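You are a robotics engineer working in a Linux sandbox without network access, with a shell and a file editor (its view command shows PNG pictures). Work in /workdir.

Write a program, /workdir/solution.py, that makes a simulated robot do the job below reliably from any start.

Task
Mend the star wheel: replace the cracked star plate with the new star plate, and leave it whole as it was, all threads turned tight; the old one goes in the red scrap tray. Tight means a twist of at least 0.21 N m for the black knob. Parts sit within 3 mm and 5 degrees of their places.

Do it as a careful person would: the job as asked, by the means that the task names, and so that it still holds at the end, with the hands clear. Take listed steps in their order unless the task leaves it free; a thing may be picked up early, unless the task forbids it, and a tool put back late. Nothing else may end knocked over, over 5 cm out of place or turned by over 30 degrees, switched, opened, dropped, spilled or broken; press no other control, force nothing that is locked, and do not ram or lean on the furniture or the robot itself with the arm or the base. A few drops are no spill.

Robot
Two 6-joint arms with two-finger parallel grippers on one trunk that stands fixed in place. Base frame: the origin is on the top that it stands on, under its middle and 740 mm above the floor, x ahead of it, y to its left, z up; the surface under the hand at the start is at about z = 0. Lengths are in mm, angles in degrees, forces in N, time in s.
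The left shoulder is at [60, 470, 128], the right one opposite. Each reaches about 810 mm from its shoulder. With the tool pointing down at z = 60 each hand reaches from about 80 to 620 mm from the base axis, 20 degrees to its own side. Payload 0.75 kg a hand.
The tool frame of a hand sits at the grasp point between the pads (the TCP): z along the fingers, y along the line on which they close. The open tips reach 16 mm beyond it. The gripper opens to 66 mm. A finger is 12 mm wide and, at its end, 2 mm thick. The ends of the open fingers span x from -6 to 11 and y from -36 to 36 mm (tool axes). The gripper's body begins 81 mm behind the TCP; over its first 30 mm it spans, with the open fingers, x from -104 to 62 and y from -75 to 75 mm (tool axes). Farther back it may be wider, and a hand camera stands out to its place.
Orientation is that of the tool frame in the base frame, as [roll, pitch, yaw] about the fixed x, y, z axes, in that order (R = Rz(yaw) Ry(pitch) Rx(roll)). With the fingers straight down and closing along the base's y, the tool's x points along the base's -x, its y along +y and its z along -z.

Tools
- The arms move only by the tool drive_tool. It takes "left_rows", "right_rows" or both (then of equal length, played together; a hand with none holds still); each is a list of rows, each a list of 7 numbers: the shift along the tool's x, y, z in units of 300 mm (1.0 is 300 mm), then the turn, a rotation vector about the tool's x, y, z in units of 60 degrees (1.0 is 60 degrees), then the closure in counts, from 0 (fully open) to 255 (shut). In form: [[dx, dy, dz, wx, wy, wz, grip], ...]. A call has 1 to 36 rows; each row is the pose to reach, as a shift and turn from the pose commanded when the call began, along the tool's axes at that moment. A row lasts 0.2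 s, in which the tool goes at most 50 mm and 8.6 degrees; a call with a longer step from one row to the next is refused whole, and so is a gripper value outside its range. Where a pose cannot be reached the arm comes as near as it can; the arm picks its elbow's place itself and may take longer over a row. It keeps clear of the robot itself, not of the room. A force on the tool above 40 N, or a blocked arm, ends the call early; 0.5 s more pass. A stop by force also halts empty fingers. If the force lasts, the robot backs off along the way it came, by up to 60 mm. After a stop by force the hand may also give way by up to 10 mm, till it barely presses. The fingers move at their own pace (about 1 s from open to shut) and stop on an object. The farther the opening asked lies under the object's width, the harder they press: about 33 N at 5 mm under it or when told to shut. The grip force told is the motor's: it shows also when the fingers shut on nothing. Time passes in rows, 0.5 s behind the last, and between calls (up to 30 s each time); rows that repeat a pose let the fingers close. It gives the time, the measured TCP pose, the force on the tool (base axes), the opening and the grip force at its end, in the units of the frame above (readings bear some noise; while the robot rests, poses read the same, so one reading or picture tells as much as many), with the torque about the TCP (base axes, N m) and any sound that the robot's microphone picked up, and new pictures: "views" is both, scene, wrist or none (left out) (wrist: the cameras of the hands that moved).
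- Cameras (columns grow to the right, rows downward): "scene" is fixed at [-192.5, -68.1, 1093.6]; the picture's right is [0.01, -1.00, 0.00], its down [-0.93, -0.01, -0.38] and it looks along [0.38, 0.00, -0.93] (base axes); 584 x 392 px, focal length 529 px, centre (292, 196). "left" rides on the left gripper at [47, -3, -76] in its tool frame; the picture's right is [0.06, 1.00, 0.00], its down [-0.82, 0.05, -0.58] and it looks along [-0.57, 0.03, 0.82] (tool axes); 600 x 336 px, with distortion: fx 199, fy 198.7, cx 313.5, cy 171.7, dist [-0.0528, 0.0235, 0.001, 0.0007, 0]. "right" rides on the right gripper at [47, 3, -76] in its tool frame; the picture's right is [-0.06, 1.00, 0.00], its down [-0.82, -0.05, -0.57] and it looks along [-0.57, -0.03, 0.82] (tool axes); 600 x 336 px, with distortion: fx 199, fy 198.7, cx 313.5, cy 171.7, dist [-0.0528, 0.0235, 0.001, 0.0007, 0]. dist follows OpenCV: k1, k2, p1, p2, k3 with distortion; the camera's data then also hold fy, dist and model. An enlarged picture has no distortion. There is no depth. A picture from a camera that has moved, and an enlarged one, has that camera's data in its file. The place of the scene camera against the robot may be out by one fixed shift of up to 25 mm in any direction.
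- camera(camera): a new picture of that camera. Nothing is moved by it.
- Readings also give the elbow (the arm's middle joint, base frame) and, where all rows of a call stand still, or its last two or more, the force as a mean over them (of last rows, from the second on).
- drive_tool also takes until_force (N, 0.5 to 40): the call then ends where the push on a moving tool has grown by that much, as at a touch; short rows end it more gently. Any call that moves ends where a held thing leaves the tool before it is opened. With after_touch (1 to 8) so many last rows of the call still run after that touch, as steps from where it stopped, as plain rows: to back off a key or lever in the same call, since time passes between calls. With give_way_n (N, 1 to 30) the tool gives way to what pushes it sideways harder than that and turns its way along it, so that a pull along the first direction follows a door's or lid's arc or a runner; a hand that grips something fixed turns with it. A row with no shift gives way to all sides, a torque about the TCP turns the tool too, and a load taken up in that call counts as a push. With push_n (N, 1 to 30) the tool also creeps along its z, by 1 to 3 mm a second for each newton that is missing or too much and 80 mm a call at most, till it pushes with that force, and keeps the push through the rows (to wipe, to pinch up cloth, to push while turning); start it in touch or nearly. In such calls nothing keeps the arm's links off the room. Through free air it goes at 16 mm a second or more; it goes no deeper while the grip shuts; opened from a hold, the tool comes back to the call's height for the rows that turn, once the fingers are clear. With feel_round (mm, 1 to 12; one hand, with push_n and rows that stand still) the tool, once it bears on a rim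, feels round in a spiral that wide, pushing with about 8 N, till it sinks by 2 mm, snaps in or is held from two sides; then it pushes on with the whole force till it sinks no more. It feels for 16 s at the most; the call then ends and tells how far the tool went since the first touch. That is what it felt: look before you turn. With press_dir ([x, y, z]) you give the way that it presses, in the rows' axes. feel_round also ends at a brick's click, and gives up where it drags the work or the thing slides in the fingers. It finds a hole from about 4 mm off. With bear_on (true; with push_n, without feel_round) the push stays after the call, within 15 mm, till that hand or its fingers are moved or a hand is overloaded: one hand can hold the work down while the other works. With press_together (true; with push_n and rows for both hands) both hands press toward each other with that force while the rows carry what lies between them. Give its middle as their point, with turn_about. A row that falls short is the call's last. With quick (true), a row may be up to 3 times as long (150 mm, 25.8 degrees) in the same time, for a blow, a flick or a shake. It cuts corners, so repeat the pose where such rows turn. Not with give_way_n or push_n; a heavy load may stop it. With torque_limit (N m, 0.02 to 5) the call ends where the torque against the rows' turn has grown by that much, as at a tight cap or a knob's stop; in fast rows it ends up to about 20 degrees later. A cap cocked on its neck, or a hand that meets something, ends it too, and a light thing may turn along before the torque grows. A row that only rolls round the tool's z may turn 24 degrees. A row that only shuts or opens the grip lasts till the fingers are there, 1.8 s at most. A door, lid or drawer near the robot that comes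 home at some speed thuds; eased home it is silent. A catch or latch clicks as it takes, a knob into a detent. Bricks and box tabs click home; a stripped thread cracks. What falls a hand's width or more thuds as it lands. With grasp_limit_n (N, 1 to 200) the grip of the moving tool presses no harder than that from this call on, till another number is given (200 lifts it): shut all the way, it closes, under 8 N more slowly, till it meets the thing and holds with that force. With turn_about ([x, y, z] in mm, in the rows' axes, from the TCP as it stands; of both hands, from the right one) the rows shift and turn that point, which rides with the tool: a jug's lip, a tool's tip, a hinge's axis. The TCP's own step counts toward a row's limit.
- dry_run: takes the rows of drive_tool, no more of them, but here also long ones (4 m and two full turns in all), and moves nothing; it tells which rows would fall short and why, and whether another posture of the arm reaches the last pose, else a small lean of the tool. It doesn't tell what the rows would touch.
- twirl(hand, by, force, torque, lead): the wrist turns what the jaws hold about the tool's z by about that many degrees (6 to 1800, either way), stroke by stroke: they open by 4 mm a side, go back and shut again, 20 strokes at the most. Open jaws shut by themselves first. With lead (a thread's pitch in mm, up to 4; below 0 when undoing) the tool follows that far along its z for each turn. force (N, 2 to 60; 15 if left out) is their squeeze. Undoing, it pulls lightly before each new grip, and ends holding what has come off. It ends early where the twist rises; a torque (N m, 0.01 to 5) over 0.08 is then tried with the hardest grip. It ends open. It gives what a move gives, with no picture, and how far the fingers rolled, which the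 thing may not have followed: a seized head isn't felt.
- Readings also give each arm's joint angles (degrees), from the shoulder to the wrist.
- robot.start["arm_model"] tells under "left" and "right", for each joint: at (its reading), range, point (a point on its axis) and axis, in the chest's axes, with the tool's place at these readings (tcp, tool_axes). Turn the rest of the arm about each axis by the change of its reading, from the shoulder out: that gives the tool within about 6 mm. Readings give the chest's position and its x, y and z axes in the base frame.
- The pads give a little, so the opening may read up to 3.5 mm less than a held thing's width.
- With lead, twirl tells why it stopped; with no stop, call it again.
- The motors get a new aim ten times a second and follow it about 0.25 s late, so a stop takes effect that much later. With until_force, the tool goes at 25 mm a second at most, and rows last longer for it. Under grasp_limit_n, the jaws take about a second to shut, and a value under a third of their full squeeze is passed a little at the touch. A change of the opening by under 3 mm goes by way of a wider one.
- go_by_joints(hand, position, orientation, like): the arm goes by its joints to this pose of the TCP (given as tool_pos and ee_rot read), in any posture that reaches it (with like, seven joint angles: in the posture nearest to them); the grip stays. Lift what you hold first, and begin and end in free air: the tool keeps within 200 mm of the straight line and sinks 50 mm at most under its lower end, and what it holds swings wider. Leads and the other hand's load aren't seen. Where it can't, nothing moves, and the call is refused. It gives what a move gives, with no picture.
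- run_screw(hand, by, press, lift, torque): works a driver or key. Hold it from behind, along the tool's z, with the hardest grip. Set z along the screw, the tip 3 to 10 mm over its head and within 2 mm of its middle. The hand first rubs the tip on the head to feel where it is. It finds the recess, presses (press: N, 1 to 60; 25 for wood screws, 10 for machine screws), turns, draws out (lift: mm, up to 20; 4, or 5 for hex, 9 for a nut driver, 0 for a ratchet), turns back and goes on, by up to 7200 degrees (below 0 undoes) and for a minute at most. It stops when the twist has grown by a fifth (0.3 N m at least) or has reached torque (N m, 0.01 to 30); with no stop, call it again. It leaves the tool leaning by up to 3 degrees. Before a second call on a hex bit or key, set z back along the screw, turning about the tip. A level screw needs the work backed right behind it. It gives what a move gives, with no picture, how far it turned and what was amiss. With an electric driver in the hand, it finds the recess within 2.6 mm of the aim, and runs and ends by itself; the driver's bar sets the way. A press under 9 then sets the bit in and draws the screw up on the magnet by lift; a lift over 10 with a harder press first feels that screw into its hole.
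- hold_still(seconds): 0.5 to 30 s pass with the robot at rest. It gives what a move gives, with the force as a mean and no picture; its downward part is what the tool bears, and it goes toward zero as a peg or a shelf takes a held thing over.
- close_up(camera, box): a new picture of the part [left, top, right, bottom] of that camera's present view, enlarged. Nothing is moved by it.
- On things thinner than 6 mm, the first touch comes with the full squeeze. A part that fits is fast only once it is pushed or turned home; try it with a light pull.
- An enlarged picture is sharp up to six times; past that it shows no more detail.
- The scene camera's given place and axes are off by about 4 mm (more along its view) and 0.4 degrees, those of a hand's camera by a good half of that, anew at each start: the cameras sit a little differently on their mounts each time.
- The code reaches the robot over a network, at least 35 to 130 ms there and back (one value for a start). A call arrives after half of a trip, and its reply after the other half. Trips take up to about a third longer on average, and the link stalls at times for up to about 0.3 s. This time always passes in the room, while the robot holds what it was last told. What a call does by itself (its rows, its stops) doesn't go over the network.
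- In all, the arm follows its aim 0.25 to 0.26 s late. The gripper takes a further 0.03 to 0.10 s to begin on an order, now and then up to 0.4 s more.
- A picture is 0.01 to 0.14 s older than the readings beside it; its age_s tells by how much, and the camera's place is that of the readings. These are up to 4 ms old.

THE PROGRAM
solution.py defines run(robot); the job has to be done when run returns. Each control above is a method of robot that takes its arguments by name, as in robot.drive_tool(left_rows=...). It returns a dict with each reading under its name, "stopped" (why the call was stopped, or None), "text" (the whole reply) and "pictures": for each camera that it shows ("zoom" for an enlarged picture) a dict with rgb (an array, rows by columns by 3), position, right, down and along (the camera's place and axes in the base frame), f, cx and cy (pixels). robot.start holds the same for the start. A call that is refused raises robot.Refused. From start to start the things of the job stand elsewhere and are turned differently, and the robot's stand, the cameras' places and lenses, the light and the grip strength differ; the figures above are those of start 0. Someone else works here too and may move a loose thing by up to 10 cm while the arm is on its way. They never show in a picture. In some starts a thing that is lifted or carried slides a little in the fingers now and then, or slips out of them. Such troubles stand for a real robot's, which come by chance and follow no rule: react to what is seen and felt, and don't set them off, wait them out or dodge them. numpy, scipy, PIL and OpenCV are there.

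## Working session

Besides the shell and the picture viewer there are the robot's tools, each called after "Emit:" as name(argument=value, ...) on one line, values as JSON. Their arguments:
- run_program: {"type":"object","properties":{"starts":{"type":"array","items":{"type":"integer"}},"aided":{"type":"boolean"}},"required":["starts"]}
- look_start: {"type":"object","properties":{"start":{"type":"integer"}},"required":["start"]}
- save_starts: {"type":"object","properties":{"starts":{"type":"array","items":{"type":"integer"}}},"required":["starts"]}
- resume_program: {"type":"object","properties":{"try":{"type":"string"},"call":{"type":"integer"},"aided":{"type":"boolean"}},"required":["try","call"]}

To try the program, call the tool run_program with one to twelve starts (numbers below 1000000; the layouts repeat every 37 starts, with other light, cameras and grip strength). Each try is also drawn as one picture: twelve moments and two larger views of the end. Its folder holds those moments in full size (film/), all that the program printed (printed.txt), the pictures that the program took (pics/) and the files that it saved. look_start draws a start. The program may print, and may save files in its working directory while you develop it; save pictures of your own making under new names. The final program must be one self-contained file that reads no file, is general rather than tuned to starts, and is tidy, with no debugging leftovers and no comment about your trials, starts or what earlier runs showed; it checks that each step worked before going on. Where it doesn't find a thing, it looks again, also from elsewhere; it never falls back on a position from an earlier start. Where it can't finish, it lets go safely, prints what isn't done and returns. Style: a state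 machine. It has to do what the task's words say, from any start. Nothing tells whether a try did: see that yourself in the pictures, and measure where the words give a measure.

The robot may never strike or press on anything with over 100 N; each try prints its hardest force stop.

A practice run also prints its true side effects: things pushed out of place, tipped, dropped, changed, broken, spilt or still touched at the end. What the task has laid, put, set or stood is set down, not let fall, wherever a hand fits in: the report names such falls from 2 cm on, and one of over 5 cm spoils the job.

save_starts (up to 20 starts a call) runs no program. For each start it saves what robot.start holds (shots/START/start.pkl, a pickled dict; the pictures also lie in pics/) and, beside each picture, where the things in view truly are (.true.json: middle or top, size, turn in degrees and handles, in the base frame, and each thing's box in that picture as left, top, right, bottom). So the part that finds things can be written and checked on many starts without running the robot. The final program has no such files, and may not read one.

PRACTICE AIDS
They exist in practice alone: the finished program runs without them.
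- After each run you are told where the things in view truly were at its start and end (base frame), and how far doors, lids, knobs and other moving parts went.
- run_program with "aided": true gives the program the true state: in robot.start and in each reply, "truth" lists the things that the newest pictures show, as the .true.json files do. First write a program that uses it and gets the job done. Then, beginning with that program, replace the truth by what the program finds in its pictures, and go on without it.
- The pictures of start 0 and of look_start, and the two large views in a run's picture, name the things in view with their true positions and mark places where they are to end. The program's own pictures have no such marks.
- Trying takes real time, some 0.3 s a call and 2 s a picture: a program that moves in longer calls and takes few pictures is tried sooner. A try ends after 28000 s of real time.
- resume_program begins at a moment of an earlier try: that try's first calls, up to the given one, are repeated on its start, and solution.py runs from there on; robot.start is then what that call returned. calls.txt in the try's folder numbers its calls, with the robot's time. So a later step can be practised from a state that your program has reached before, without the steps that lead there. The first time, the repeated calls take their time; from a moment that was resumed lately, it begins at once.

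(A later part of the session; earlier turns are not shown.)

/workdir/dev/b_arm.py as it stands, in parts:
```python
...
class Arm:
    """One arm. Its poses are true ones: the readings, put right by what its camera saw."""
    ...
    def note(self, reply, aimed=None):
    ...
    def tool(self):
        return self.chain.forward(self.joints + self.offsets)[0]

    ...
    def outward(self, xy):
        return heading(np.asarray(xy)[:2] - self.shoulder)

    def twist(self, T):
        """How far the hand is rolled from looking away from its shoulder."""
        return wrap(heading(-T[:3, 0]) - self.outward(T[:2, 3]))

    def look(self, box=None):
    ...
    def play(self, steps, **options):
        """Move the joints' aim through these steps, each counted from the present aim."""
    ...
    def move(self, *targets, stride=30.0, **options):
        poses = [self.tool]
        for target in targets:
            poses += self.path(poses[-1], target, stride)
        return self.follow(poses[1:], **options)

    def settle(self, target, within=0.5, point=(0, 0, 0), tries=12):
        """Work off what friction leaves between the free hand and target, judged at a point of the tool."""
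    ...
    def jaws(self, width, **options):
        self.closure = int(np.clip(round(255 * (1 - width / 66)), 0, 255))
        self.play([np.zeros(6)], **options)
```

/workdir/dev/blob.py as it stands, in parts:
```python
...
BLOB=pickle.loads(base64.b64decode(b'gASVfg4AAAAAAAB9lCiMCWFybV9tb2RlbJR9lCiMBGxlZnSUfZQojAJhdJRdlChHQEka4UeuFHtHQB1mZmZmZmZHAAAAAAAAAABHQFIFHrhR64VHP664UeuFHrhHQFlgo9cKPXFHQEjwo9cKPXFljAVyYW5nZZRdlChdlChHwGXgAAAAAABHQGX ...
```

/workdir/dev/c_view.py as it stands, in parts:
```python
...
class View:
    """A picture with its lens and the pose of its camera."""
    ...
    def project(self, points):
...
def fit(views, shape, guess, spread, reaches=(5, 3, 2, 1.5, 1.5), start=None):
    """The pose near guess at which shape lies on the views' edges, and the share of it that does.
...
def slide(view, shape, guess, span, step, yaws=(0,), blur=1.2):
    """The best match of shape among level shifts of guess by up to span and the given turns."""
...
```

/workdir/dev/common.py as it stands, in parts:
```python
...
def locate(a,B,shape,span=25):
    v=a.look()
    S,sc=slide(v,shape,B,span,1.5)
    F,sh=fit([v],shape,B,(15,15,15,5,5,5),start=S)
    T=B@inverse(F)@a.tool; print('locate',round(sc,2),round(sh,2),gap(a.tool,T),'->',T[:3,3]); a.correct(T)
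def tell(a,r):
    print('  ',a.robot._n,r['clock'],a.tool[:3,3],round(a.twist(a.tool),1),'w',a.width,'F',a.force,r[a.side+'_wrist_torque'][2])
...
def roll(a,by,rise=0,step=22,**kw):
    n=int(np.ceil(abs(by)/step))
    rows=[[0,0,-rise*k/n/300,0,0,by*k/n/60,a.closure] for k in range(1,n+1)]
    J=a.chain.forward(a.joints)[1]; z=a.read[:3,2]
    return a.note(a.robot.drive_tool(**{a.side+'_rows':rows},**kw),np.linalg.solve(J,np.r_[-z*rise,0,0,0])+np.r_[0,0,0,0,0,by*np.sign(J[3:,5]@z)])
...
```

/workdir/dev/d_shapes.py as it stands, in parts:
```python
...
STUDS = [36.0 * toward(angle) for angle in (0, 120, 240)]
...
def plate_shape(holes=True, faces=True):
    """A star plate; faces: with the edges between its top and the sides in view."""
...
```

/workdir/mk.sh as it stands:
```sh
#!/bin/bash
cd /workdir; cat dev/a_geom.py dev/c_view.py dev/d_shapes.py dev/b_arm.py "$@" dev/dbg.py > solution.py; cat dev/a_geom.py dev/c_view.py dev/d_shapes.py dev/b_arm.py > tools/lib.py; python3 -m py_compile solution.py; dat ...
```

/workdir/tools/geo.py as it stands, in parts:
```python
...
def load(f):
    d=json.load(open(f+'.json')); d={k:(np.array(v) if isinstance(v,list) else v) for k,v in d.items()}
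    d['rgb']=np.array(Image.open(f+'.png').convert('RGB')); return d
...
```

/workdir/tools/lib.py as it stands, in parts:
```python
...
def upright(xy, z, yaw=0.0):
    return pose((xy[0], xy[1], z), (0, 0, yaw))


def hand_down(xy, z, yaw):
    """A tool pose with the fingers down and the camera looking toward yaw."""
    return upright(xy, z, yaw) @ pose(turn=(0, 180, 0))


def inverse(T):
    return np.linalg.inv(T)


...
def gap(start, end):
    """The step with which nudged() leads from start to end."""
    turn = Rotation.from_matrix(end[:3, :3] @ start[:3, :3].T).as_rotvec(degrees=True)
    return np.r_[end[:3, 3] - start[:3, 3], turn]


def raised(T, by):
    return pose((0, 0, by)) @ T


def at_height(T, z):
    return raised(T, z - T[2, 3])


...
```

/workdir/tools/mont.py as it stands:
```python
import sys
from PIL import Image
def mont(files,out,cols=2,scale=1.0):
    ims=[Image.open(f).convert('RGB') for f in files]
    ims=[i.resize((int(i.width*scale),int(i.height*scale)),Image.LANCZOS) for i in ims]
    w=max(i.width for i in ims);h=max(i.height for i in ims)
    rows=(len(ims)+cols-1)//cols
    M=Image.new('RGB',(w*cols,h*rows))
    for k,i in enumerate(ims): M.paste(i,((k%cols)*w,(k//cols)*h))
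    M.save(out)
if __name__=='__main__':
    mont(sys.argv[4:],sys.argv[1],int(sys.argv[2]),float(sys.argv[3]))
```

```bash
cd /workdir; ls runs runs/013_start5; tail -90 runs/013_start5/out.txt | cut -c1-200; sed -n '495,525p' runs/013_start5/calls.txt | cut -c1-160; cat shots/5/pics/*scene*.true.json | python3 -c "
import sys,json
d=json.load(sys.stdin)
for t in (d if isinstance(d,list) else d.get('things',d)): print(t)" | cut -c1-300
```

```text
runs:
001_start0
004_start0
005_start0
005_start3
006_start0
006_start3
006_start5
007_start0
007_start3
008_start0
008_start3
009_start0
009_start2
009_start3
010_start5
011_start5
012_start5
013_start5

runs/013_start5:
calls.txt
film
film.png
log.pkl
out.txt
pics
printed.txt
solution.py
    z 104 [ -0.05   0.08 104.4    0.06  -0.02  -0.07] [-0.7 -0.4  1.9]
    z 92.0 [ 0.03  0.71 92.64  0.07 -0.05  0.12] [-0.4 -0.6  3.7]
    z 90.0 [ 0.04  0.71 92.44  0.07 -0.05  0.12] [-1.8  2.5  5.8]
   169 688.4 [144.2  103.44 108.65] 17.2 w 51.8 F [-0.7  1.1  0.7] -0.03
find 0.81 0.91 [ 0.02  0.25  0.03 -0.17  0.07  0.  ]
find 0.76 0.91 [ 3.77 -0.39  0.77 -0.01 -0.07  0.  ]
   182 703.8 [334.3  519.73  23.32] -10.2 w 27.9 F [ 0.   0.6 -0.2] 0.0
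held 0.91 [ 0.32  0.   22.72] [-0.27  0.09  0.17  0.33  0.25 -0.  ]
held 0.84 [ 0.18 -0.01 22.85] [-0.14 -0.01  0.13  0.05  0.03 -0.  ]
locate 0.77 0.92 [ 0.12 -0.86  0.31 -0.63 -0.13  0.01] -> [157.74  80.74 144.67]
False 12
    z 108 [ -0.8   -1.04 110.41   0.05  -0.04   0.02] [-0.3 -1.  11.1]
    z 104 [ -0.81  -0.52 109.81  -0.15  -0.01  -0.07] [-2.   4.7 16.5]
   205 731.5 [156.41  80.85 131.15] -159.3 w 27.5 F [-2.5  5.2 11.8] 0.04
   207 736.6 [156.96  80.31 122.94] 154.6 w 42.1 F [ 0.  -2.9  2.2] -0.04
     ring [  0.66 130.9    6.26]
   210 741.5 [157.06  80.46 120.98] -159.5 w 26.0 F [-0.5 -1.5  0. ] 0.03
   212 746.2 [157.55  81.31 120.83] 154.7 w 42.0 F [ 0.6 -0.9  1.4] -0.01
     ring [  0.82 129.9    6.26]
   !! 215 751.4 left [156.15  81.23 119.03] 25.9 [ 0.3 -1.1  0.3] stopped in row 15 (left hand): the torque grew by the amount asked; the commanded pose is now the measured one 
   215 751.4 [156.15  81.23 119.03] -150.3 w 25.9 F [ 0.3 -1.1  0.3] -0.09
   217 756.2 [155.64  81.63 119.51] 165.0 w 42.2 F [ 0.1  2.2 -1.2] 0.02
     ring [  0.65 128.9    6.26]
   !! 220 759.5 left [156.75  81.43 119.21] 26.2 [-0.8  1.5 -0.5] stopped in row 5 (left hand): the torque grew by the amount asked; the commanded pose is now the measured one 
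   220 759.5 [156.75  81.43 119.21] 101.3 w 26.2 F [-0.8  1.5 -0.5] -0.08
   !! 222 761.9 left [158.15  81.4  119.34] 41.9 [ 0.6 -0.2  1.4] None ['left hand out of reach, approached as far as the arm can: row 4 (row 4: joint 6 at its end (1 is at the shoulder); short by 1.0
   222 761.9 [158.15  81.4  119.34] 171.7 w 41.9 F [ 0.6 -0.2  1.4] 0.0
     ring [  0.59 128.7    6.25]
   !! 225 765.3 left [156.25  81.31 119.04] 26.0 [-0.9  2.9 -0.2] stopped in row 5 (left hand): the torque grew by the amount asked; the commanded pose is now the measured one 
   225 765.3 [156.25  81.31 119.04] 100.8 w 26.0 F [-0.9  2.9 -0.2] -0.03
   !! 227 767.7 left [156.57  80.71 119.56] 41.8 [ 0.2 -0.2  0.9] None ['left hand out of reach, approached as far as the arm can: row 4 (row 4: joint 6 at its end (1 is at the shoulder); short by 1.0
   227 767.7 [156.57  80.71 119.56] 171.9 w 41.8 F [ 0.2 -0.2  0.9] -0.04
     ring [  0.54 128.5    6.27]
   !! 230 771.1 left [156.35  81.12 119.14] 25.7 [-0.6  1.3  0. ] stopped in row 6 (left hand): the torque grew by the amount asked; the commanded pose is now the measured one 
   230 771.1 [156.35  81.12 119.14] 99.9 w 25.7 F [-0.6  1.3  0. ] -0.1
   !! 232 773.5 left [156.67  80.44 119.62] 41.6 [ 0.5 -1.2 -0.5] None ['left hand out of reach, approached as far as the arm can: row 4 (row 4: joint 6 at its end (1 is at the shoulder); short by 1.0
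   232 773.5 [156.67  80.44 119.62] 171.8 w 41.6 F [ 0.5 -1.2 -0.5] -0.04
     ring [  0.59 128.4    6.27]
   !! 235 778.5 left [155.77  80.84 118.92] 25.4 [-0.8  2.7 -0.6] stopped in row 11 (left hand): the torque grew by the amount asked; the commanded pose is now the measured one 
   235 778.5 [155.77  80.84 118.92] 114.5 w 25.4 F [-0.8  2.7 -0.6] -0.08
   236 779.3 [155.76  80.94 118.92] 114.1 w 25.4 F [ 0.7  0.5 -0.3] 0.07
   237 780.1 [155.67  80.95 118.91] 112.5 w 25.4 F [ 0.3  0.5 -0.2] 0.13
   238 780.9 [155.66  80.94 118.92] 110.2 w 25.4 F [-0.7  1.6 -0.3] 0.15
   239 781.7 [155.66  80.94 118.92] 108.3 w 25.4 F [-1.2  3.2  0.2] 0.13
   240 782.5 [155.66  81.03 118.93] 106.7 w 25.4 F [-1.2  2.8 -0.5] 0.1
   241 783.3 [155.66  81.03 118.93] 104.5 w 25.4 F [ 0.  -2.6  1.1] 0.15
   242 784.1 [155.66  81.04 118.92] 102.6 w 25.4 F [-0.5 -2.   0.7] 0.2
   243 784.9 [155.66  81.04 118.92] 100.7 w 25.4 F [-1.   1.5  0.4] 0.17
     ring [  0.69 126.7    6.37]
find 0.75 0.93 [ 1.87  0.92  1.19  0.01 -0.11 -0.  ]
   256 800.6 [331.7  571.11  20.9 ] -20.3 w 28.3 F [-0.8 -0.2  0.3] -0.03
held 0.88 [-0.08 -0.07 20.27] [ 0.11  0.19  0.56  0.15 -0.12  0.  ]
held 0.84 [ 0.36 -0.05 20.87] [ 0.44  0.02  0.59 -0.54  1.7   0.  ]
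locate 0.66 0.82 [ 0.63  1.14 -0.96  0.06 -0.06  0.1 ] -> [157.55  19.43 143.04]
True 2
    z 108 [  0.54   0.14 109.14  -0.08   0.22   0.03] [ 0.3 -1.2 12.4]
    z 104 [  0.57  -0.   109.09  -0.32  -0.13   0.43] [-0.2 -0.3 15.5]
   270 819.6 [157.49  18.85 127.62] -159.3 w 27.7 F [-0.5  1.9 11.4] 0.05
   272 825.1 [154.12  18.54 118.8 ] 154.8 w 42.3 F [-0.9 -0.3  0.5] -0.04
     ring [  0.16 131.     6.22]
   !! 275 827.8 left [156.69  19.66 118.86] 25.8 [ 1.  -2.2 -0.8] stopped in row 4 (left hand): the torque grew by the amount asked; the commanded pose is now the measured one 
   275 827.8 [156.69  19.66 118.86] 116.9 w 25.8 F [ 1.  -2.2 -0.8] -0.2
   !! 277 830.0 left [156.51  18.85 118.99] 41.9 [0.  0.8 1.6] None ['left hand out of reach, approached as far as the arm can: row 3 (row 3: joint 6 at its end (1 is at the shoulder); short by 1.0 mm
   277 830.0 [156.51  18.85 118.99] 171.0 w 41.9 F [0.  0.8 1.6] -0.07
     ring [  0.1  131.1    6.22]
   !! 280 832.9 left [156.8   19.25 118.58] 24.6 [ 0.5 -0.2  0.9] stopped in row 3 (left hand): the torque grew by the amount asked; the commanded pose is now the measured one 
   280 832.9 [156.8   19.25 118.58] 124.2 w 24.6 F [ 0.5 -0.2  0.9] -0.16
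   !! 282 835.1 left [155.4   19.36 118.98] 41.5 [-0.8  1.2  1.7] None ['left hand out of reach, approached as far as the arm can: row 3 (row 3: joint 6 at its end (1 is at the shoulder); short by 0.0
   282 835.1 [155.4   19.36 118.98] 171.1 w 41.5 F [-0.8  1.2  1.7] -0.05
     ring [  0.19 131.1    6.19]
   !! 285 838.1 left [156.89  19.37 118.75] 25.6 [ 0.7 -0.5  0.2] stopped in row 3 (left hand): the torque grew by the amount asked; the commanded pose is now the measured one 
   285 838.1 [156.89  19.37 118.75] 126.8 w 25.6 F [ 0.7 -0.5  0.2] -0.3
   !! 287 840.3 left [155.49  19.56 118.96] 41.5 [ 0.2 -0.5  3.6] None ['left hand out of reach, approached as far as the arm can: row 3 (row 3: joint 6 at its end (1 is at the shoulder); short by 1.0
   287 840.3 [155.49  19.56 118.96] 170.9 w 41.5 F [ 0.2 -0.5  3.6] -0.07
     ring [  0.16 131.     6.18]
   !! 290 843.0 left [157.09  19.58 118.44] 26.2 [ 1.2  0.4 -0.1] stopped in row 3 (left hand): the torque grew by the amount asked; the commanded pose is now the measured one 
   290 843.0 [157.09  19.58 118.44] 128.7 w 26.2 F [ 1.2  0.4 -0.1] -0.27
   !! 292 845.2 left [156.59  19.75 118.98] 41.8 [-1.2  4.5 -1.7] None ['left hand out of reach, approached as far as the arm can: row 3 (row 3: joint 6 at its end (1 is at the shoulder); short by 2.0
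   292 845.2 [156.59  19.75 118.98] 171.2 w 41.8 F [-1.2  4.5 -1.7] -0.03
     ring [  0.21 130.5    6.22]
   !! 295 848.1 left [157.48  19.76 118.65] 26.0 [0.4 0.2 1.4] stopped in row 3 (left hand): the torque grew by the amount asked; the commanded pose is now the measured one 
   295 848.1 [157.48  19.76 118.65] 123.9 w 26.0 F [0.4 0.2 1.4] -0.23
   !! 297 850.3 left [156.98  20.06 118.96] 41.9 [-0.5  1.3  1.1] None ['left hand out of reach, approached as far as the arm can: row 3 (row 3: joint 6 at its end (1 is at the shoulder); short by 1.0
   297 850.3 [156.98  20.06 118.96] 171.1 w 41.9 F [-0.5  1.3  1.1] -0.06
     ring [  0.27 130.7    6.18]
   !! 300 853.0 left [157.19  19.47 118.74] 24.4 [ 0.4 -2.7  1.2] stopped in row 3 (left hand): the torque grew by the amount asked; the commanded pose is now the measured one 
   300 853.0 [157.19  19.47 118.74] 129.2 w 24.4 F [ 0.4 -2.7  1.2] -0.2
   301 860.4 [157.19  19.46 118.76] 111.8 w 24.4 F [-1.   0.1  0.1] 0.15
   302 866.2 [157.19  19.55 118.77] 92.0 w 24.4 F [-1.8  2.1 -0.2] 0.16
     ring [  0.67 129.9    6.26]
495 684.2 s drive_tool
496 685.8 s drive_tool
497 686.6 s drive_tool
498 688.4 s drive_tool
499 690.0 s drive_tool
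500 690.1 s camera
501 690.3 s close_up
502 691.3 s drive_tool
503 695.9 s drive_tool
504 696.0 s close_up
505 697.0 s drive_tool
506 698.0 s drive_tool
507 699.0 s drive_tool
508 700.5 s drive_tool
509 701.5 s drive_tool
510 702.6 s drive_tool
511 703.8 s drive_tool
512 705.2 s drive_tool
513 705.3 s close_up
514 710.1 s drive_tool
515 711.1 s drive_tool
516 712.1 s drive_tool
517 712.2 s close_up
518 712.3 s camera
519 713.2 s drive_tool
520 714.2 s drive_tool
521 715.2 s drive_tool
522 716.2 s drive_tool
523 717.4 s drive_tool
524 718.4 s drive_tool
525 719.4 s drive_tool
{'name': 'new star plate', 'centre': [166.0, 215.0, 29.0], 'size': [156.0, 160.0, 10.0], 'yaw': -95.0, 'tilt': 0, 'foot_top_z': [24.0, 34.0], 'box': [232, 227, 287, 255]}
{'name': 'blue star plate', 'centre': [175.0, 50.0, 97.0], 'size': [156.0, 160.0, 10.0], 'yaw': -90.0, 'tilt': 0, 'foot_top_z': [92.0, 102.0], 'box': [265, 213, 356, 243]}
{'name': 'spacer', 'centre': [211.0, 50.0, 76.0], 'size': [20.0, 20.0, 32.0], 'yaw': -90.0, 'tilt': 0, 'foot_top_z': [60.0, 92.0], 'box': [322, 237, 333, 245]}
{'name': 'spacer', 'centre': [157.0, 81.0, 76.0], 'size': [20.0, 20.0, 32.0], 'yaw': -90.0, 'tilt': 0, 'foot_top_z': [60.0, 92.0], 'box': [287, 237, 298, 245]}
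{'name': 'spacer', 'centre': [157.0, 19.0, 76.0], 'size': [20.0, 20.0, 32.0], 'yaw': -90.0, 'tilt': 0, 'foot_top_z': [60.0, 92.0], 'box': [304, 243, 316, 255]}
{'name': 'black knob', 'centre': [211.0, 50.0, 113.0], 'size': [30.0, 28.0, 22.0], 'yaw': -90.0, 'tilt': 0, 'foot_top_z': [102.0, 124.0], 'box': [320, 208, 336, 223]}
{'name': 'black knob', 'centre': [157.0, 81.0, 113.0], 'size': [30.0, 28.0, 22.0], 'yaw': -90.0, 'tilt': 0, 'foot_top_z': [102.0, 124.0], 'box': [285, 207, 301, 222]}
{'name': 'black knob', 'centre': [157.0, 19.0, 113.0], 'size': [30.0, 28.0, 22.0], 'yaw': -90.0, 'tilt': 0, 'foot_top_z': [102.0, 124.0], 'box': [302, 215, 319, 231]}
{'name': 'cracked star plate', 'centre': [175.0, 50.0, 55.0], 'size': [156.0, 160.0, 10.0], 'yaw': -90.0, 'tilt': 0, 'foot_top_z': [50.0, 60.0], 'box': [266, 237, 355, 268]}
{'name': 'red scrap tray', 'top': [205.0, -240.0, 4.0], 'size': [200.0, 200.0], 'yaw': 180.0}
{'name': 'star wheel leaflet', 'centre': [488.0, 74.0, 133.0], 'size': [420.0, 193.0, 265.0], 'yaw': -87.0, 'tilt': 0, 'foot_top_z': [0.0, 265.0], 'box': [343, 117, 554, 288]}
{'name': 'plate stand', 'centre': [166.0, 215.0, 12.0], 'size': [100.0, 100.0, 24.0], 'yaw': -115.0, 'tilt': 0, 'foot_top_z': [0.0, 24.0], 'box': [246, 248, 272, 261]}
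{'name': 'red scrap tray', 'centre': [205.0, -240.0, 14.0], 'size': [210.0, 210.0, 28.0], 'yaw': -90.0, 'tilt': 0, 'foot_top_z': [0.0, 28.0], 'box': [333, 286, 559, 392]}
```

```bash
cd /workdir; cat > dev/e8.py <<'EOF'
def run(robot):
    robot.start={**robot.hold_still(seconds=0.5),**BLOB[0]}
    L,R=Arm(robot,'left'),Arm(robot,'right')
    (L.mount,L.offsets),(R.mount,R.offsets)=BLOB[1]
    W=np.array([175.,50]); B=upright(W,92,0); C=upright(W,50,0); H=upright(W,0)
    def find(a,P,shape,span,box=None,sp=(9,9,4,1,1,5)):
        if box is not None:
            v=View(BLOB[0]['pictures']['left'],a.tool@a.mount); u=v.project(P[:3,3]+(0,0,18)); box=(u[0]-box/2,u[1]-box*.28,u[0]+box/2,u[1]+box*.28)
        v=a.look(box); S,sc=slide(v,shape,P,span,1 if box is None else .5,blur=1.2 if box is None else 2); F,sh=fit([v],shape,P,sp,start=S); print('find',round(sc,2),round(sh,2),gap(P,F)); return F
    def held(a,G,shape,box=None,sp=(3,3,3,3,3,3)):
        v=a.look(box); v.camera=a.mount; S,sc=slide(v,shape,G,3,.3,blur=2); F,sh=fit([v],shape,G,sp,reaches=(8,5,3,2,1.5,1.5),start=S); print('held',round(sh,2),F[:3,3],gap(G,F)); return F
    def relax(a): return a.play([-a.lead/2,-a.lead])
    L.jaws(42); locate(L,B,plate_shape(False),12); locate(L,B,plate_shape(False),2)
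    spots=[(331,471),(335,520),(333,572)]
    for j in range(3):
        P=upright(spots[j],0); L.jaws(42); L.move(at_height(L.tool,165),hand_down(P[:2,3],165,0),hand_down(P[:2,3],70,0))
        P=find(L,P,knob_shape,10,120,(5,5,2,.5,.5,.1))
        T=hand_down(P[:2,3],P[2,3]+21,0); L.settle(raised(T,30),1.5); L.move(T,stride=8); L.settle(T,.4); L.jaws(0); tell(L,L.reply)
        G=inverse(L.tool)@P; L.move(raised(T,30),stride=8); sp=(2,1,2,1,2,.1); G=held(L,G,knob_shape,(253,130,373,197),sp)
        k=W+STUDS[j]; S=upright(k,102,L.outward(k)+158)
        T=at_height(S,122)@inverse(G); L.move(at_height(L.tool,165),at_height(T,165),T); L.settle(T,1.5)
        G=held(L,G,knob_shape,(253,130,373,197),sp); locate(L,B,plate_shape(False),2)
        T=at_height(S,115)@inverse(G); L.move(T); n=robot._n; print(L.settle(T,.4,G[:3,3]),robot._n-n)
        for z in (111,109,107.5):
            L.move(at_height(S,z)@inverse(G),stride=3); print('    z',z,gap(at_height(S,0),L.tool@G),L.force,L.lead)
        K=at_height(S,109)
        for i in range(10):
            left=K[2,3]-102
            if left<1.6: break
            tell(L,roll(L,L.twist(L.tool)+158,rise=-1.1*(i==0),torque_limit=.25)); print('      lead',L.lead); relax(L); L.jaws(42); roll(L,L.twist(L.tool)-158); tell(L,L.reply)
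            locate(L,B,plate_shape(False),2); K=find(L,at_height(S,K[2,3]-1),knob_shape,1.5,120,(.3,.3,3,.3,.3,.1)); print('      K',K[2,3]+22)
            T=hand_down(k,K[2,3]+21,L.outward(k)+158); n=robot._n; L.settle(T,1); print('      settle',robot._n-n); L.jaws(0)
        if j==0:
            for i in range(3):
                for q in range(3):
                    r=roll(L,105,step=3,torque_limit=.08); tell(L,r)
                    if r['stopped']: break
                if r['stopped']: break
                relax(L); L.jaws(42); roll(L,L.twist(L.tool)-158); L.jaws(0)
            relax(L); L.jaws(42); roll(L,L.twist(L.tool)-158); L.jaws(0)
            for i in range(45):
                r=roll(L,2); tell(L,r)
        elif j==1:
            L.jaws(42); r=robot.twirl(hand='left',by=720,force=20,torque=.3,lead=1.25); print(r['text'][-600:]); L.note(r); tell(L,r)
        else:
            for i in range(3):
                for q in range(2):
                    r=roll(L,158,step=5,torque_limit=.15); tell(L,r)
                    if r['stopped']: break
                if r['stopped']: break
                relax(L); L.jaws(42); roll(L,L.twist(L.tool)-158); L.jaws(0)
            for i in range(25):
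                r=roll(L,1); tell(L,r)
                if r['left_wrist_torque'][2]>.36: break
            relax(L)
        L.jaws(42); locate(L,B,plate_shape(False),2); K=find(L,at_height(S,102),knob_shape,1.5,120,(.3,.3,3,.3,.3,.1)); print('      K',K[2,3]+22); L.move(at_height(L.tool,165))
EOF
./mk.sh dev/blob.py dev/common.py dev/e8.py
```

```text
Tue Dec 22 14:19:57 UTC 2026
```

Emit:
resume_program(try="013_start5", call=501)

```text
start 5: the program ran to its end; ended at 1133 s after 304 calls; force stops 0; side effects: none; picture: runs/014_start5/film.png
truly, at the start (base frame, mm): new star plate middle [166.0, 215.0, 29.0], turned -95.0 degrees; blue star plate middle [175.0, 50.0, 97.0], turned -90.0 degrees; spacer middle [211.0, 50.0, 76.0], turned -90.0 degrees; spacer middle [157.0, 81.0, 76.0], turned -90.0 degrees; spacer middle [157.0, 19.0, 76.0], turned -90.0 degrees; black knob middle [211.0, 50.0, 113.0], turned -90.0 degrees; black knob middle [157.0, 81.0, 113.0], turned -90.0 degrees; black knob middle [157.0, 19.0, 113.0], turned -90.0 degrees; cracked star plate middle [175.0, 50.0, 55.0], turned -90.0 degrees; red scrap tray top [205.0, -240.0, 4.0], turned 180.0 degrees; star wheel leaflet middle [488.0, 74.0, 133.0], turned -87.0 degrees; plate stand middle [166.0, 215.0, 12.0], turned -115.0 degrees; red scrap tray middle [205.0, -240.0, 14.0], turned -90.0 degrees
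truly, at the end (base frame, mm): new star plate middle [175.0, 49.0, 55.0], turned -90.0 degrees; blue star plate middle [176.0, 50.0, 97.0], turned -90.0 degrees; spacer middle [211.0, 49.0, 76.0], turned -92.0 degrees; spacer middle [157.0, 81.0, 76.0], turned -98.0 degrees; spacer middle [157.0, 18.0, 76.0], turned -100.0 degrees; black knob middle [211.0, 50.0, 113.0], turned -36.0 degrees; black knob middle [157.0, 81.0, 113.0], turned -20.0 degrees; black knob middle [157.0, 19.0, 113.0], turned -16.0 degrees; cracked star plate middle [210.0, -236.0, 9.0], turned -89.0 degrees; red scrap tray top [205.0, -240.0, 4.0], turned 180.0 degrees; plate stand middle [166.0, 215.0, 12.0], turned -115.0 degrees; masking tape middle [535.0, -450.0, 13.0], turned -90.0 degrees; red scrap tray middle [205.0, -240.0, 14.0], turned -90.0 degrees; star wheel leaflet middle [488.0, 74.0, 133.0], turned -87.0 degrees; parts bin middle [495.0, -820.0, 63.0], turned -90.0 degrees
```

```bash
cd /workdir; cat runs/014_start5/out.txt | grep -v -e '^locate' -e '^find' -e 'lead' | sed -e 's/stopped in row/ROW/; s/(left hand): the torque grew.*//' | cut -c1-150
```

```text
   25 715.7 [328.68 468.94  21.62] 0.3 w 27.4 F [ 0.6 -0.2  0.2] 0.01
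held 0.94 [-0.43  0.02 21.04] [-0.31  0.1  -0.28  0.01 -0.64  0.  ]
held 0.91 [-0.77  0.06 21.42] [-0.34  0.04  0.38  0.09  0.12 -0.  ]
True 2
    z 111 [  1.32  -0.22 110.88   0.12   0.26   0.12] [ 1.2 -1.6  1. ] [ 0.03  0.42  0.85 -0.22 -0.49 -0.05]
    z 109 [ -0.6    0.09 109.34   0.03   0.06  -0.06] [ 1.7 -5.4  3.7] [ 0.17 -0.33  0.46 -0.22 -0.26  0.24]
    z 107.5 [ -0.64   0.56 108.81   0.13  -0.14  -0.05] [ 0.9 -1.2  5.1] [-0.15  0.2   0.5   0.01 -0.43  0.09]
   39 733.1 [210.85  50.34 129.56] -157.5 w 27.1 F [ 0.1 -1.2  5.2] 0.03
   42 738.8 [210.55  50.73 129.97] 158.2 w 42.1 F [ 0.4  0.9 -1.6] 0.0
      K 130.11345760017065
      settle 0
   46 744.0 [210.39  50.48 129.13] -157.6 w 28.1 F [-0.2  0.   0. ] 0.03
   49 749.6 [210.09  50.06 129.85] 157.9 w 42.2 F [ 0.3  0.3 -0.3] -0.03
      K 129.10465951827797
      settle 0
   53 754.5 [210.64  50.08 129.22] -157.3 w 28.6 F [ 0.1 -3.  -0.8] 0.03
   56 760.1 [210.33  50.35 129.74] 157.5 w 42.3 F [-0.5  3.4 -1.5] -0.01
      K 127.97957808878124
      settle 1
   61 766.1 [211.18  49.3  125.34] -157.2 w 27.5 F [ 0.8 -0.4  1.1] 0.02
   64 771.7 [211.28  49.   125.43] 157.8 w 42.5 F [ 0.7 -2.7  1. ] 0.0
      K 126.87640748165484
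      settle 1
   69 777.6 [210.35  50.31 124.39] -157.5 w 27.0 F [-0.2 -0.5 -0.1] 0.06
   72 783.2 [210.36  49.91 124.89] 157.5 w 42.2 F [-0.1 -0.4 -0.1] 0.0
      K 125.84897269635574
      settle 0
   76 788.6 [210.64  50.22 124.39] -157.2 w 28.0 F [-0.2  0.   0.3] 0.04
   79 794.2 [210.24  50.22 124.39] 157.7 w 41.9 F [-1.1  2.4 -1.2] -0.03
      K 124.75524744969455
      settle 0
   83 806.8 [210.05  50.47 124.01] 53.4 w 28.7 F [-1.5  3.6  1.3] 0.02
   84 815.2 [210.75  50.79 123.58] -50.9 w 28.7 F [0.  0.6 1.7] 0.11
   !! 85 817.5 left [210.85  50.69 123.59] 28.7 [-0.5  0.9  1.4] ROW 6 
   85 817.5 [210.85  50.69 123.59] -65.8 w 28.7 F [-0.5  0.9  1.4] -0.16
   90 824.3 [210.65  51.08 123.6 ] 157.7 w 27.9 F [ 0.6  0.1 -0.8] 0.19
   91 825.1 [210.65  51.07 123.6 ] 155.9 w 27.9 F [-0.5 -1.6  2.4] 0.29
   92 826.0 [210.65  50.97 123.6 ] 154.2 w 27.9 F [-1.6  0.6  2. ] 0.32
   93 826.8 [210.75  50.97 123.61] 152.2 w 27.9 F [-0.9 -1.1  5.1] 0.31
   94 827.6 [210.75  50.98 123.6 ] 150.7 w 27.9 F [-0.4  1.9  1.1] 0.36
   95 828.6 [210.75  50.96 123.62] 148.4 w 27.9 F [-1.2  1.9 -0.1] 0.37
   96 829.4 [210.75  50.97 123.61] 147.1 w 27.9 F [-0.4  1.  -0.8] 0.41
   97 830.2 [210.76  50.96 123.62] 145.1 w 27.9 F [-0.8  0.  -0.5] 0.49
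   98 831.0 [210.75  50.97 123.6 ] 143.4 w 27.9 F [-0.9  0.1  1.2] 0.53
   99 831.9 [210.76  50.97 123.61] 141.9 w 28.1 F [-1.7 -0.6  0. ] 0.55
   100 832.7 [210.95  51.17 123.6 ] 139.3 w 28.2 F [-2.   2.4  0.4] 0.5
   101 833.5 [210.85  51.06 123.61] 137.6 w 28.2 F [-0.3 -1.8  1.1] 0.48
   102 834.3 [210.76  50.87 123.61] 135.1 w 28.2 F [-0.4 -2.1  2.8] 0.45
   103 835.1 [210.85  50.96 123.61] 132.5 w 28.2 F [-1.   0.   0.4] 0.39
   104 836.1 [210.95  50.97 123.6 ] 131.0 w 28.2 F [ 0.9 -1.7  1.7] 0.41
   105 836.9 [211.05  51.18 123.59] 128.0 w 28.1 F [-1.   0.1 -0.4] 0.33
   106 837.7 [210.95  50.87 123.6 ] 125.9 w 28.2 F [-0.1 -1.8  1.4] 0.34
   107 838.5 [211.15  51.07 123.6 ] 123.5 w 28.1 F [ 0.3 -1.2  3.7] 0.2
   108 839.5 [211.15  51.08 123.59] 121.3 w 27.8 F [-0.2  0.4  0.2] 0.19
   109 840.3 [210.85  50.87 123.6 ] 119.5 w 27.3 F [ 0.3 -0.6 -0.8] 0.15
   110 841.1 [211.05  51.07 123.6 ] 117.6 w 27.2 F [-0.6  2.4 -1. ] 0.26
   111 841.9 [211.25  51.17 123.6 ] 116.0 w 27.3 F [-0.3  2.4 -0.4] 0.31
   112 842.7 [211.05  51.17 123.7 ] 114.7 w 27.3 F [-1.7  2.5  0.4] 0.4
   113 843.5 [211.15  51.27 123.69] 113.5 w 27.3 F [-0.7  2.2 -0.6] 0.49
   114 844.3 [211.25  51.25 123.62] 111.8 w 27.3 F [-0.4  1.1  0. ] 0.6
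   115 845.1 [211.15  51.06 123.62] 110.3 w 27.6 F [-0.5 -2.4  2.9] 0.65
   116 845.9 [211.15  51.06 123.72] 108.3 w 27.6 F [-1.9  0.9  0.2] 0.65
   117 846.7 [211.15  51.06 123.62] 106.6 w 27.6 F [-1.3 -1.2 -0.3] 0.67
   118 847.5 [210.86  50.76 123.62] 104.5 w 27.5 F [-3.   1.6  3.2] 0.65
   119 848.3 [210.86  50.74 123.75] 102.8 w 27.0 F [-2.   1.3 -0.2] 0.73
   120 849.1 [210.67  50.25 123.75] 100.2 w 27.8 F [-0.9 -4.1  3.2] 0.64
   121 849.9 [210.18  50.05 123.75] 97.8 w 27.7 F [-2.4  0.6  3.4] 0.56
   122 850.7 [209.88  50.05 123.65] 95.8 w 27.9 F [-1.6 -0.6  2.7] 0.58
   123 851.5 [209.38  49.86 123.65] 93.4 w 28.0 F [-1.9  0.4  3.9] 0.5
   124 852.3 [208.68  49.86 123.74] 91.4 w 28.5 F [-2.2  0.6  3.2] 0.49
   125 853.1 [208.18  49.56 123.76] 88.8 w 27.9 F [-2.1  0.2  2.9] 0.42
   126 853.9 [207.48  49.76 123.85] 86.8 w 27.9 F [-2.8  1.1  0.5] 0.44
   127 854.7 [206.97  49.76 123.74] 84.2 w 27.8 F [-2.8  2.1  1.3] 0.25
   128 855.5 [206.27  49.76 123.55] 82.0 w 27.2 F [-3.   1.3  1.3] 0.24
   129 856.3 [205.77  49.87 123.54] 80.1 w 27.1 F [-3.7  3.6 -0.6] 0.3
   130 857.1 [205.46  50.26 123.65] 78.3 w 27.1 F [-3.7  6.  -0.1] 0.29
   131 857.9 [205.06  50.36 123.64] 76.8 w 26.9 F [-5.1  4.1  0. ] 0.35
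   132 858.7 [204.56  50.15 123.76] 75.0 w 26.9 F [-5.7  5.  -0.1] 0.42
   133 859.5 [204.26  50.26 123.75] 73.1 w 26.9 F [-4.3  4.6  0.1] 0.4
   134 860.3 [203.95  50.35 123.75] 71.7 w 26.9 F [-3.7  3.2  4.7] 0.51
      K 122.85983435521514
   149 877.0 [334.78 520.72  19.88] -10.3 w 28.0 F [-0.2  0.8  0.3] 0.01
held 0.8 [ 0.4  -0.06 19.92] [ 0.29  0.68 -0.38  0.41 -1.4   0.  ]
held 0.9 [ 0.58 -0.02 19.95] [ 0.18  0.05  0.03 -0.23  0.83  0.  ]
True 4
    z 111 [ -0.45   1.11 111.01   0.19   0.13  -0.11] [ 0.  -0.6  1.7] [ 0.24  0.77  0.03 -0.25 -0.36 -0.04]
    z 109 [ -0.7    0.92 109.01   0.18   0.03  -0.1 ] [ 0.8 -1.9  9.1] [ 0.15  0.77  0.36 -0.15 -0.33  0.24]
    z 107.5 [ -0.7    0.89 109.01   0.08   0.04  -0.09] [ 0.3 -1.8 12.5] [-0.21  0.91  0.47 -0.1  -0.48  0.26]
   165 896.5 [155.54  82.43 127.58] -157.1 w 28.0 F [-0.4 -2.5 10.6] 0.02
   168 902.1 [154.71  84.52 126.97] 157.7 w 41.8 F [-0.5 -2.5 -0.9] -0.03
      K 129.79621185255564
      settle 2
   174 909.0 [156.52  80.56 126.96] -157.7 w 28.3 F [-1.1  2.8  1.9] 0.03
   177 914.6 [156.75  78.74 127.89] 157.8 w 42.5 F [-0.2  2.3 -0.7] 0.02
      K 128.7820994476599
      settle 1
   182 920.5 [156.84  80.38 127.21] -157.3 w 27.8 F [-1.3  4.1  0.9] 0.05
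   185 926.1 [157.07  78.89 128.01] 157.6 w 41.5 F [-0.3  1.  -0.5] 0.0
      K 127.66549054936189
      settle 2
   191 933.3 [155.92  81.55 127.81] -157.6 w 27.3 F [-1.7  4.8  0.6] 0.07
   194 938.9 [155.63  80.85 128.61] 157.4 w 42.5 F [-1.4  5.  -1.4] -0.03
      K 126.60538708795217
      settle 5
   203 948.8 [156.53  81.4  125.13] -157.2 w 27.8 F [-0.8 -1.8  0.6] 0.04
   206 954.6 [156.96  80.31 125.12] 157.5 w 41.7 F [ 0.8 -2.2  0. ] -0.05
      K 125.46945729708618
      settle 2
-14.6]
left_elbow: [88.5, 352.1, 407.2]
right_tool_pos: [292.3, -471.6, 197.7]
right_ee_rot: [-177.9, 1.5, 179.3]
right_wrist_force: [0.5, -0.1, 0.0]
right_mean force: [-0.07, -0.13, -0.34]
right_wrist_torque: [-0.03, -0.03, -0.01]
right_width: 51.7
right_grasp_force: 0.0
right_joint angles: [1.4, -24.7, 0.0, 120.1, -2.2, 83.3, 2.4]
right_elbow: [-10.7, -473.6, 424.3]
chest position: [-0.0, 0.2, 128.0]
chest axes: [[1.0, 0.0, 0.0], [0.0, 1.0, 0.0], [0.0, 0.0, 1.0]]
stops so far: 2, the hardest at 40 N
fingers rolled: 553.0
strokes: 5
stopped: the twist at the wrist rose to the torque asked for
   !! 213 999.6 left [156.28  79.45 122.48] 44.5 [ 1.2 -0.1  0.2] the twist at the wrist rose to the torque asked for ['fingers rolled: 553.0', 'strok
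   213 999.6 [156.28  79.45 122.48] -16.8 w 44.5 F [ 1.2 -0.1  0.2] 0.01
      K 123.85004002615501
   229 1017.8 [332.16 570.33  20.88] -20.2 w 28.4 F [ 0.6 -0.5 -0.9] -0.02
held 0.85 [-0.43 -0.08 20.41] [-0.57 -0.38  0.12  0.08 -0.44 -0.  ]
held 0.88 [-0.38 -0.02 20.53] [ 0.05  0.06  0.12 -0.17  0.68  0.  ]
True 1
    z 111 [  0.26  -0.35 111.31  -0.08  -0.04  -0.01] [-0.6  0.2  1.3] [-0.21  0.7   0.52  0.2  -0.15 -0.2 ]
    z 109 [ -0.61   0.09 109.34   0.05   0.14  -0.  ] [-0.2  0.2  8.1] [-0.18  0.7   0.52  0.04 -0.31 -0.12]
    z 107.5 [ -0.61   0.09 109.34   0.05   0.14  -0.  ] [-0.9 -0.2 10.4] [-0.23  0.75  0.73 -0.3  -0.57 -0.07]
   242 1035.5 [156.36  18.4  128.4 ] -157.8 w 28.4 F [-1.4 -1.1  8.6] 0.01
   245 1041.1 [156.77  18.1  128.89] 157.3 w 42.5 F [ 0.6 -3.4  1.2] 0.02
      K 129.79942629548248
      settle 0
   249 1046.1 [156.45  18.57 127.47] -157.7 w 28.5 F [0.5 1.6 0. ] 0.01
   252 1051.8 [156.24  18.67 127.86] 157.4 w 42.5 F [-0.3  1.1 -1.1] -0.03
      K 128.794483668246
      settle 0
   256 1056.8 [156.33  18.67 127.49] -157.3 w 27.2 F [0.2 0.3 0.5] 0.09
   259 1062.4 [156.43  18.47 127.78] 157.7 w 42.7 F [-0.1 -0.6 -0.4] -0.05
      K 127.72048697559877
      settle 0
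   263 1067.3 [156.54  18.65 127.28] -157.5 w 27.4 F [ 0.3 -1.7 -0.1] 0.03
   266 1072.9 [156.04  18.66 127.67] 158.0 w 41.7 F [ 0.2 -0.9 -0.7] 0.0
      K 126.54658124644476
      settle 0
   270 1077.8 [156.42  18.74 127.11] -157.3 w 28.3 F [-0.8  2.9 -0.8] 0.03
   273 1083.5 [156.82  18.44 127.4 ] 157.8 w 42.4 F [ 0.6 -2.5  0. ] 0.0
      K 125.59904768952036
      settle 2
   279 1093.8 [156.36  18.55 123.96] 0.4 w 28.4 F [ 1.5 -9.  -0.6] 0.0
   280 1100.8 [156.16  18.85 123.65] -157.7 w 28.3 F [ 1.2 -8.1 -1.1] 0.04
   285 1114.4 [156.46  18.45 123.36] 0.9 w 27.5 F [ 0.8 -1.9 -0.4] 0.07
   !! 286 1118.6 left [156.26  18.55 123.17] 27.2 [ 0.6 -2.6  1.1] ROW 16 
   286 1118.6 [156.26  18.55 123.17] -71.9 w 27.2 F [ 0.6 -2.6  1.1] -0.21
   287 1119.4 [156.26  18.55 123.17] -71.7 w 27.2 F [-0.5  2.7  0. ] -0.04
   288 1120.2 [156.26  18.55 123.17] -71.8 w 27.2 F [-0.3  2.5  1.2] 0.14
   289 1121.0 [156.26  18.53 123.19] -72.3 w 27.2 F [-0.6  2.5  0. ] 0.28
   290 1121.8 [156.26  18.53 123.19] -72.7 w 27.2 F [-0.4 -0.2  3.5] 0.26
   291 1122.6 [156.26  18.54 123.19] -73.7 w 27.2 F [-0.5 -3.3  6.5] 0.3
   292 1123.4 [156.17  18.55 123.18] -74.7 w 27.2 F [ 0.2 -0.2  0. ] 0.36
   293 1124.2 [156.26  18.64 123.18] -75.7 w 27.2 F [ 0.  -1.4  0.4] 0.31
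   294 1125.0 [156.26  18.65 123.17] -76.6 w 27.2 F [-0.2 -2.1 -0.1] 0.32
   295 1125.8 [156.26  18.63 123.2 ] -77.8 w 27.2 F [-0.8  1.   0.1] 0.27
   296 1126.6 [156.26  18.64 123.19] -78.2 w 27.2 F [-0.8  1.2  0.1] 0.35
   297 1127.4 [156.26  18.63 123.2 ] -79.7 w 27.2 F [-0.5  2.4 -0.9] 0.31
   298 1128.2 [156.26  18.65 123.18] -80.1 w 27.2 F [-1.1 -2.7  0. ] 0.31
   299 1129.1 [156.26  18.73 123.2 ] -81.3 w 27.1 F [-1.2 -2.3  0.3] 0.32
   300 1130.1 [156.26  18.65 123.17] -82.0 w 27.1 F [ 0.   1.  -0.3] 0.41
      K 124.03782305543676
```

```bash
cd /workdir
python3 tools/mont.py /tmp/a.png 4 0.8 $(for i in 0 1 2 4 7 10 13 15 17 19 21 23; do ls shots/$i/pics/*left*.png; done); python3 -c "
import pickle,numpy as np,glob
np.set_printoptions(suppress=True,precision=2,linewidth=200)
for m,o in pickle.load(open('runs/012_start5/st.pkl','rb')): print(o)
for d in glob.glob('runs/00[89]*/log.pkl'):
    L,m=pickle.load(open(d,'rb')); print(d,L[-1]['side'],L[-1].get('offsets'))
for i in range(24):
    s=pickle.load(open(f'shots/{i}/start.pkl','rb')); print(i,s['left_tool_pos'],s['left_ee_rot'][2],s['right_tool_pos'],s['right_ee_rot'][2])
"
```

```text
[-0.85 -0.29  0.23  2.4   0.27 -3.23]
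[-1.89 -0.49  0.39  2.68  2.1  -2.55]
runs/009_start3/log.pkl right [0. 0. 0. 0. 0. 0.]
runs/009_start0/log.pkl right [0. 0. 0. 0. 0. 0.]Traceback (most recent call last):
  File "<string>", line 6, in <module>
    L,m=pickle.load(open(d,'rb')); print(d,L[-1]['side'],L[-1].get('offsets'))
                                           ~^^^^
IndexError: list index out of range
```

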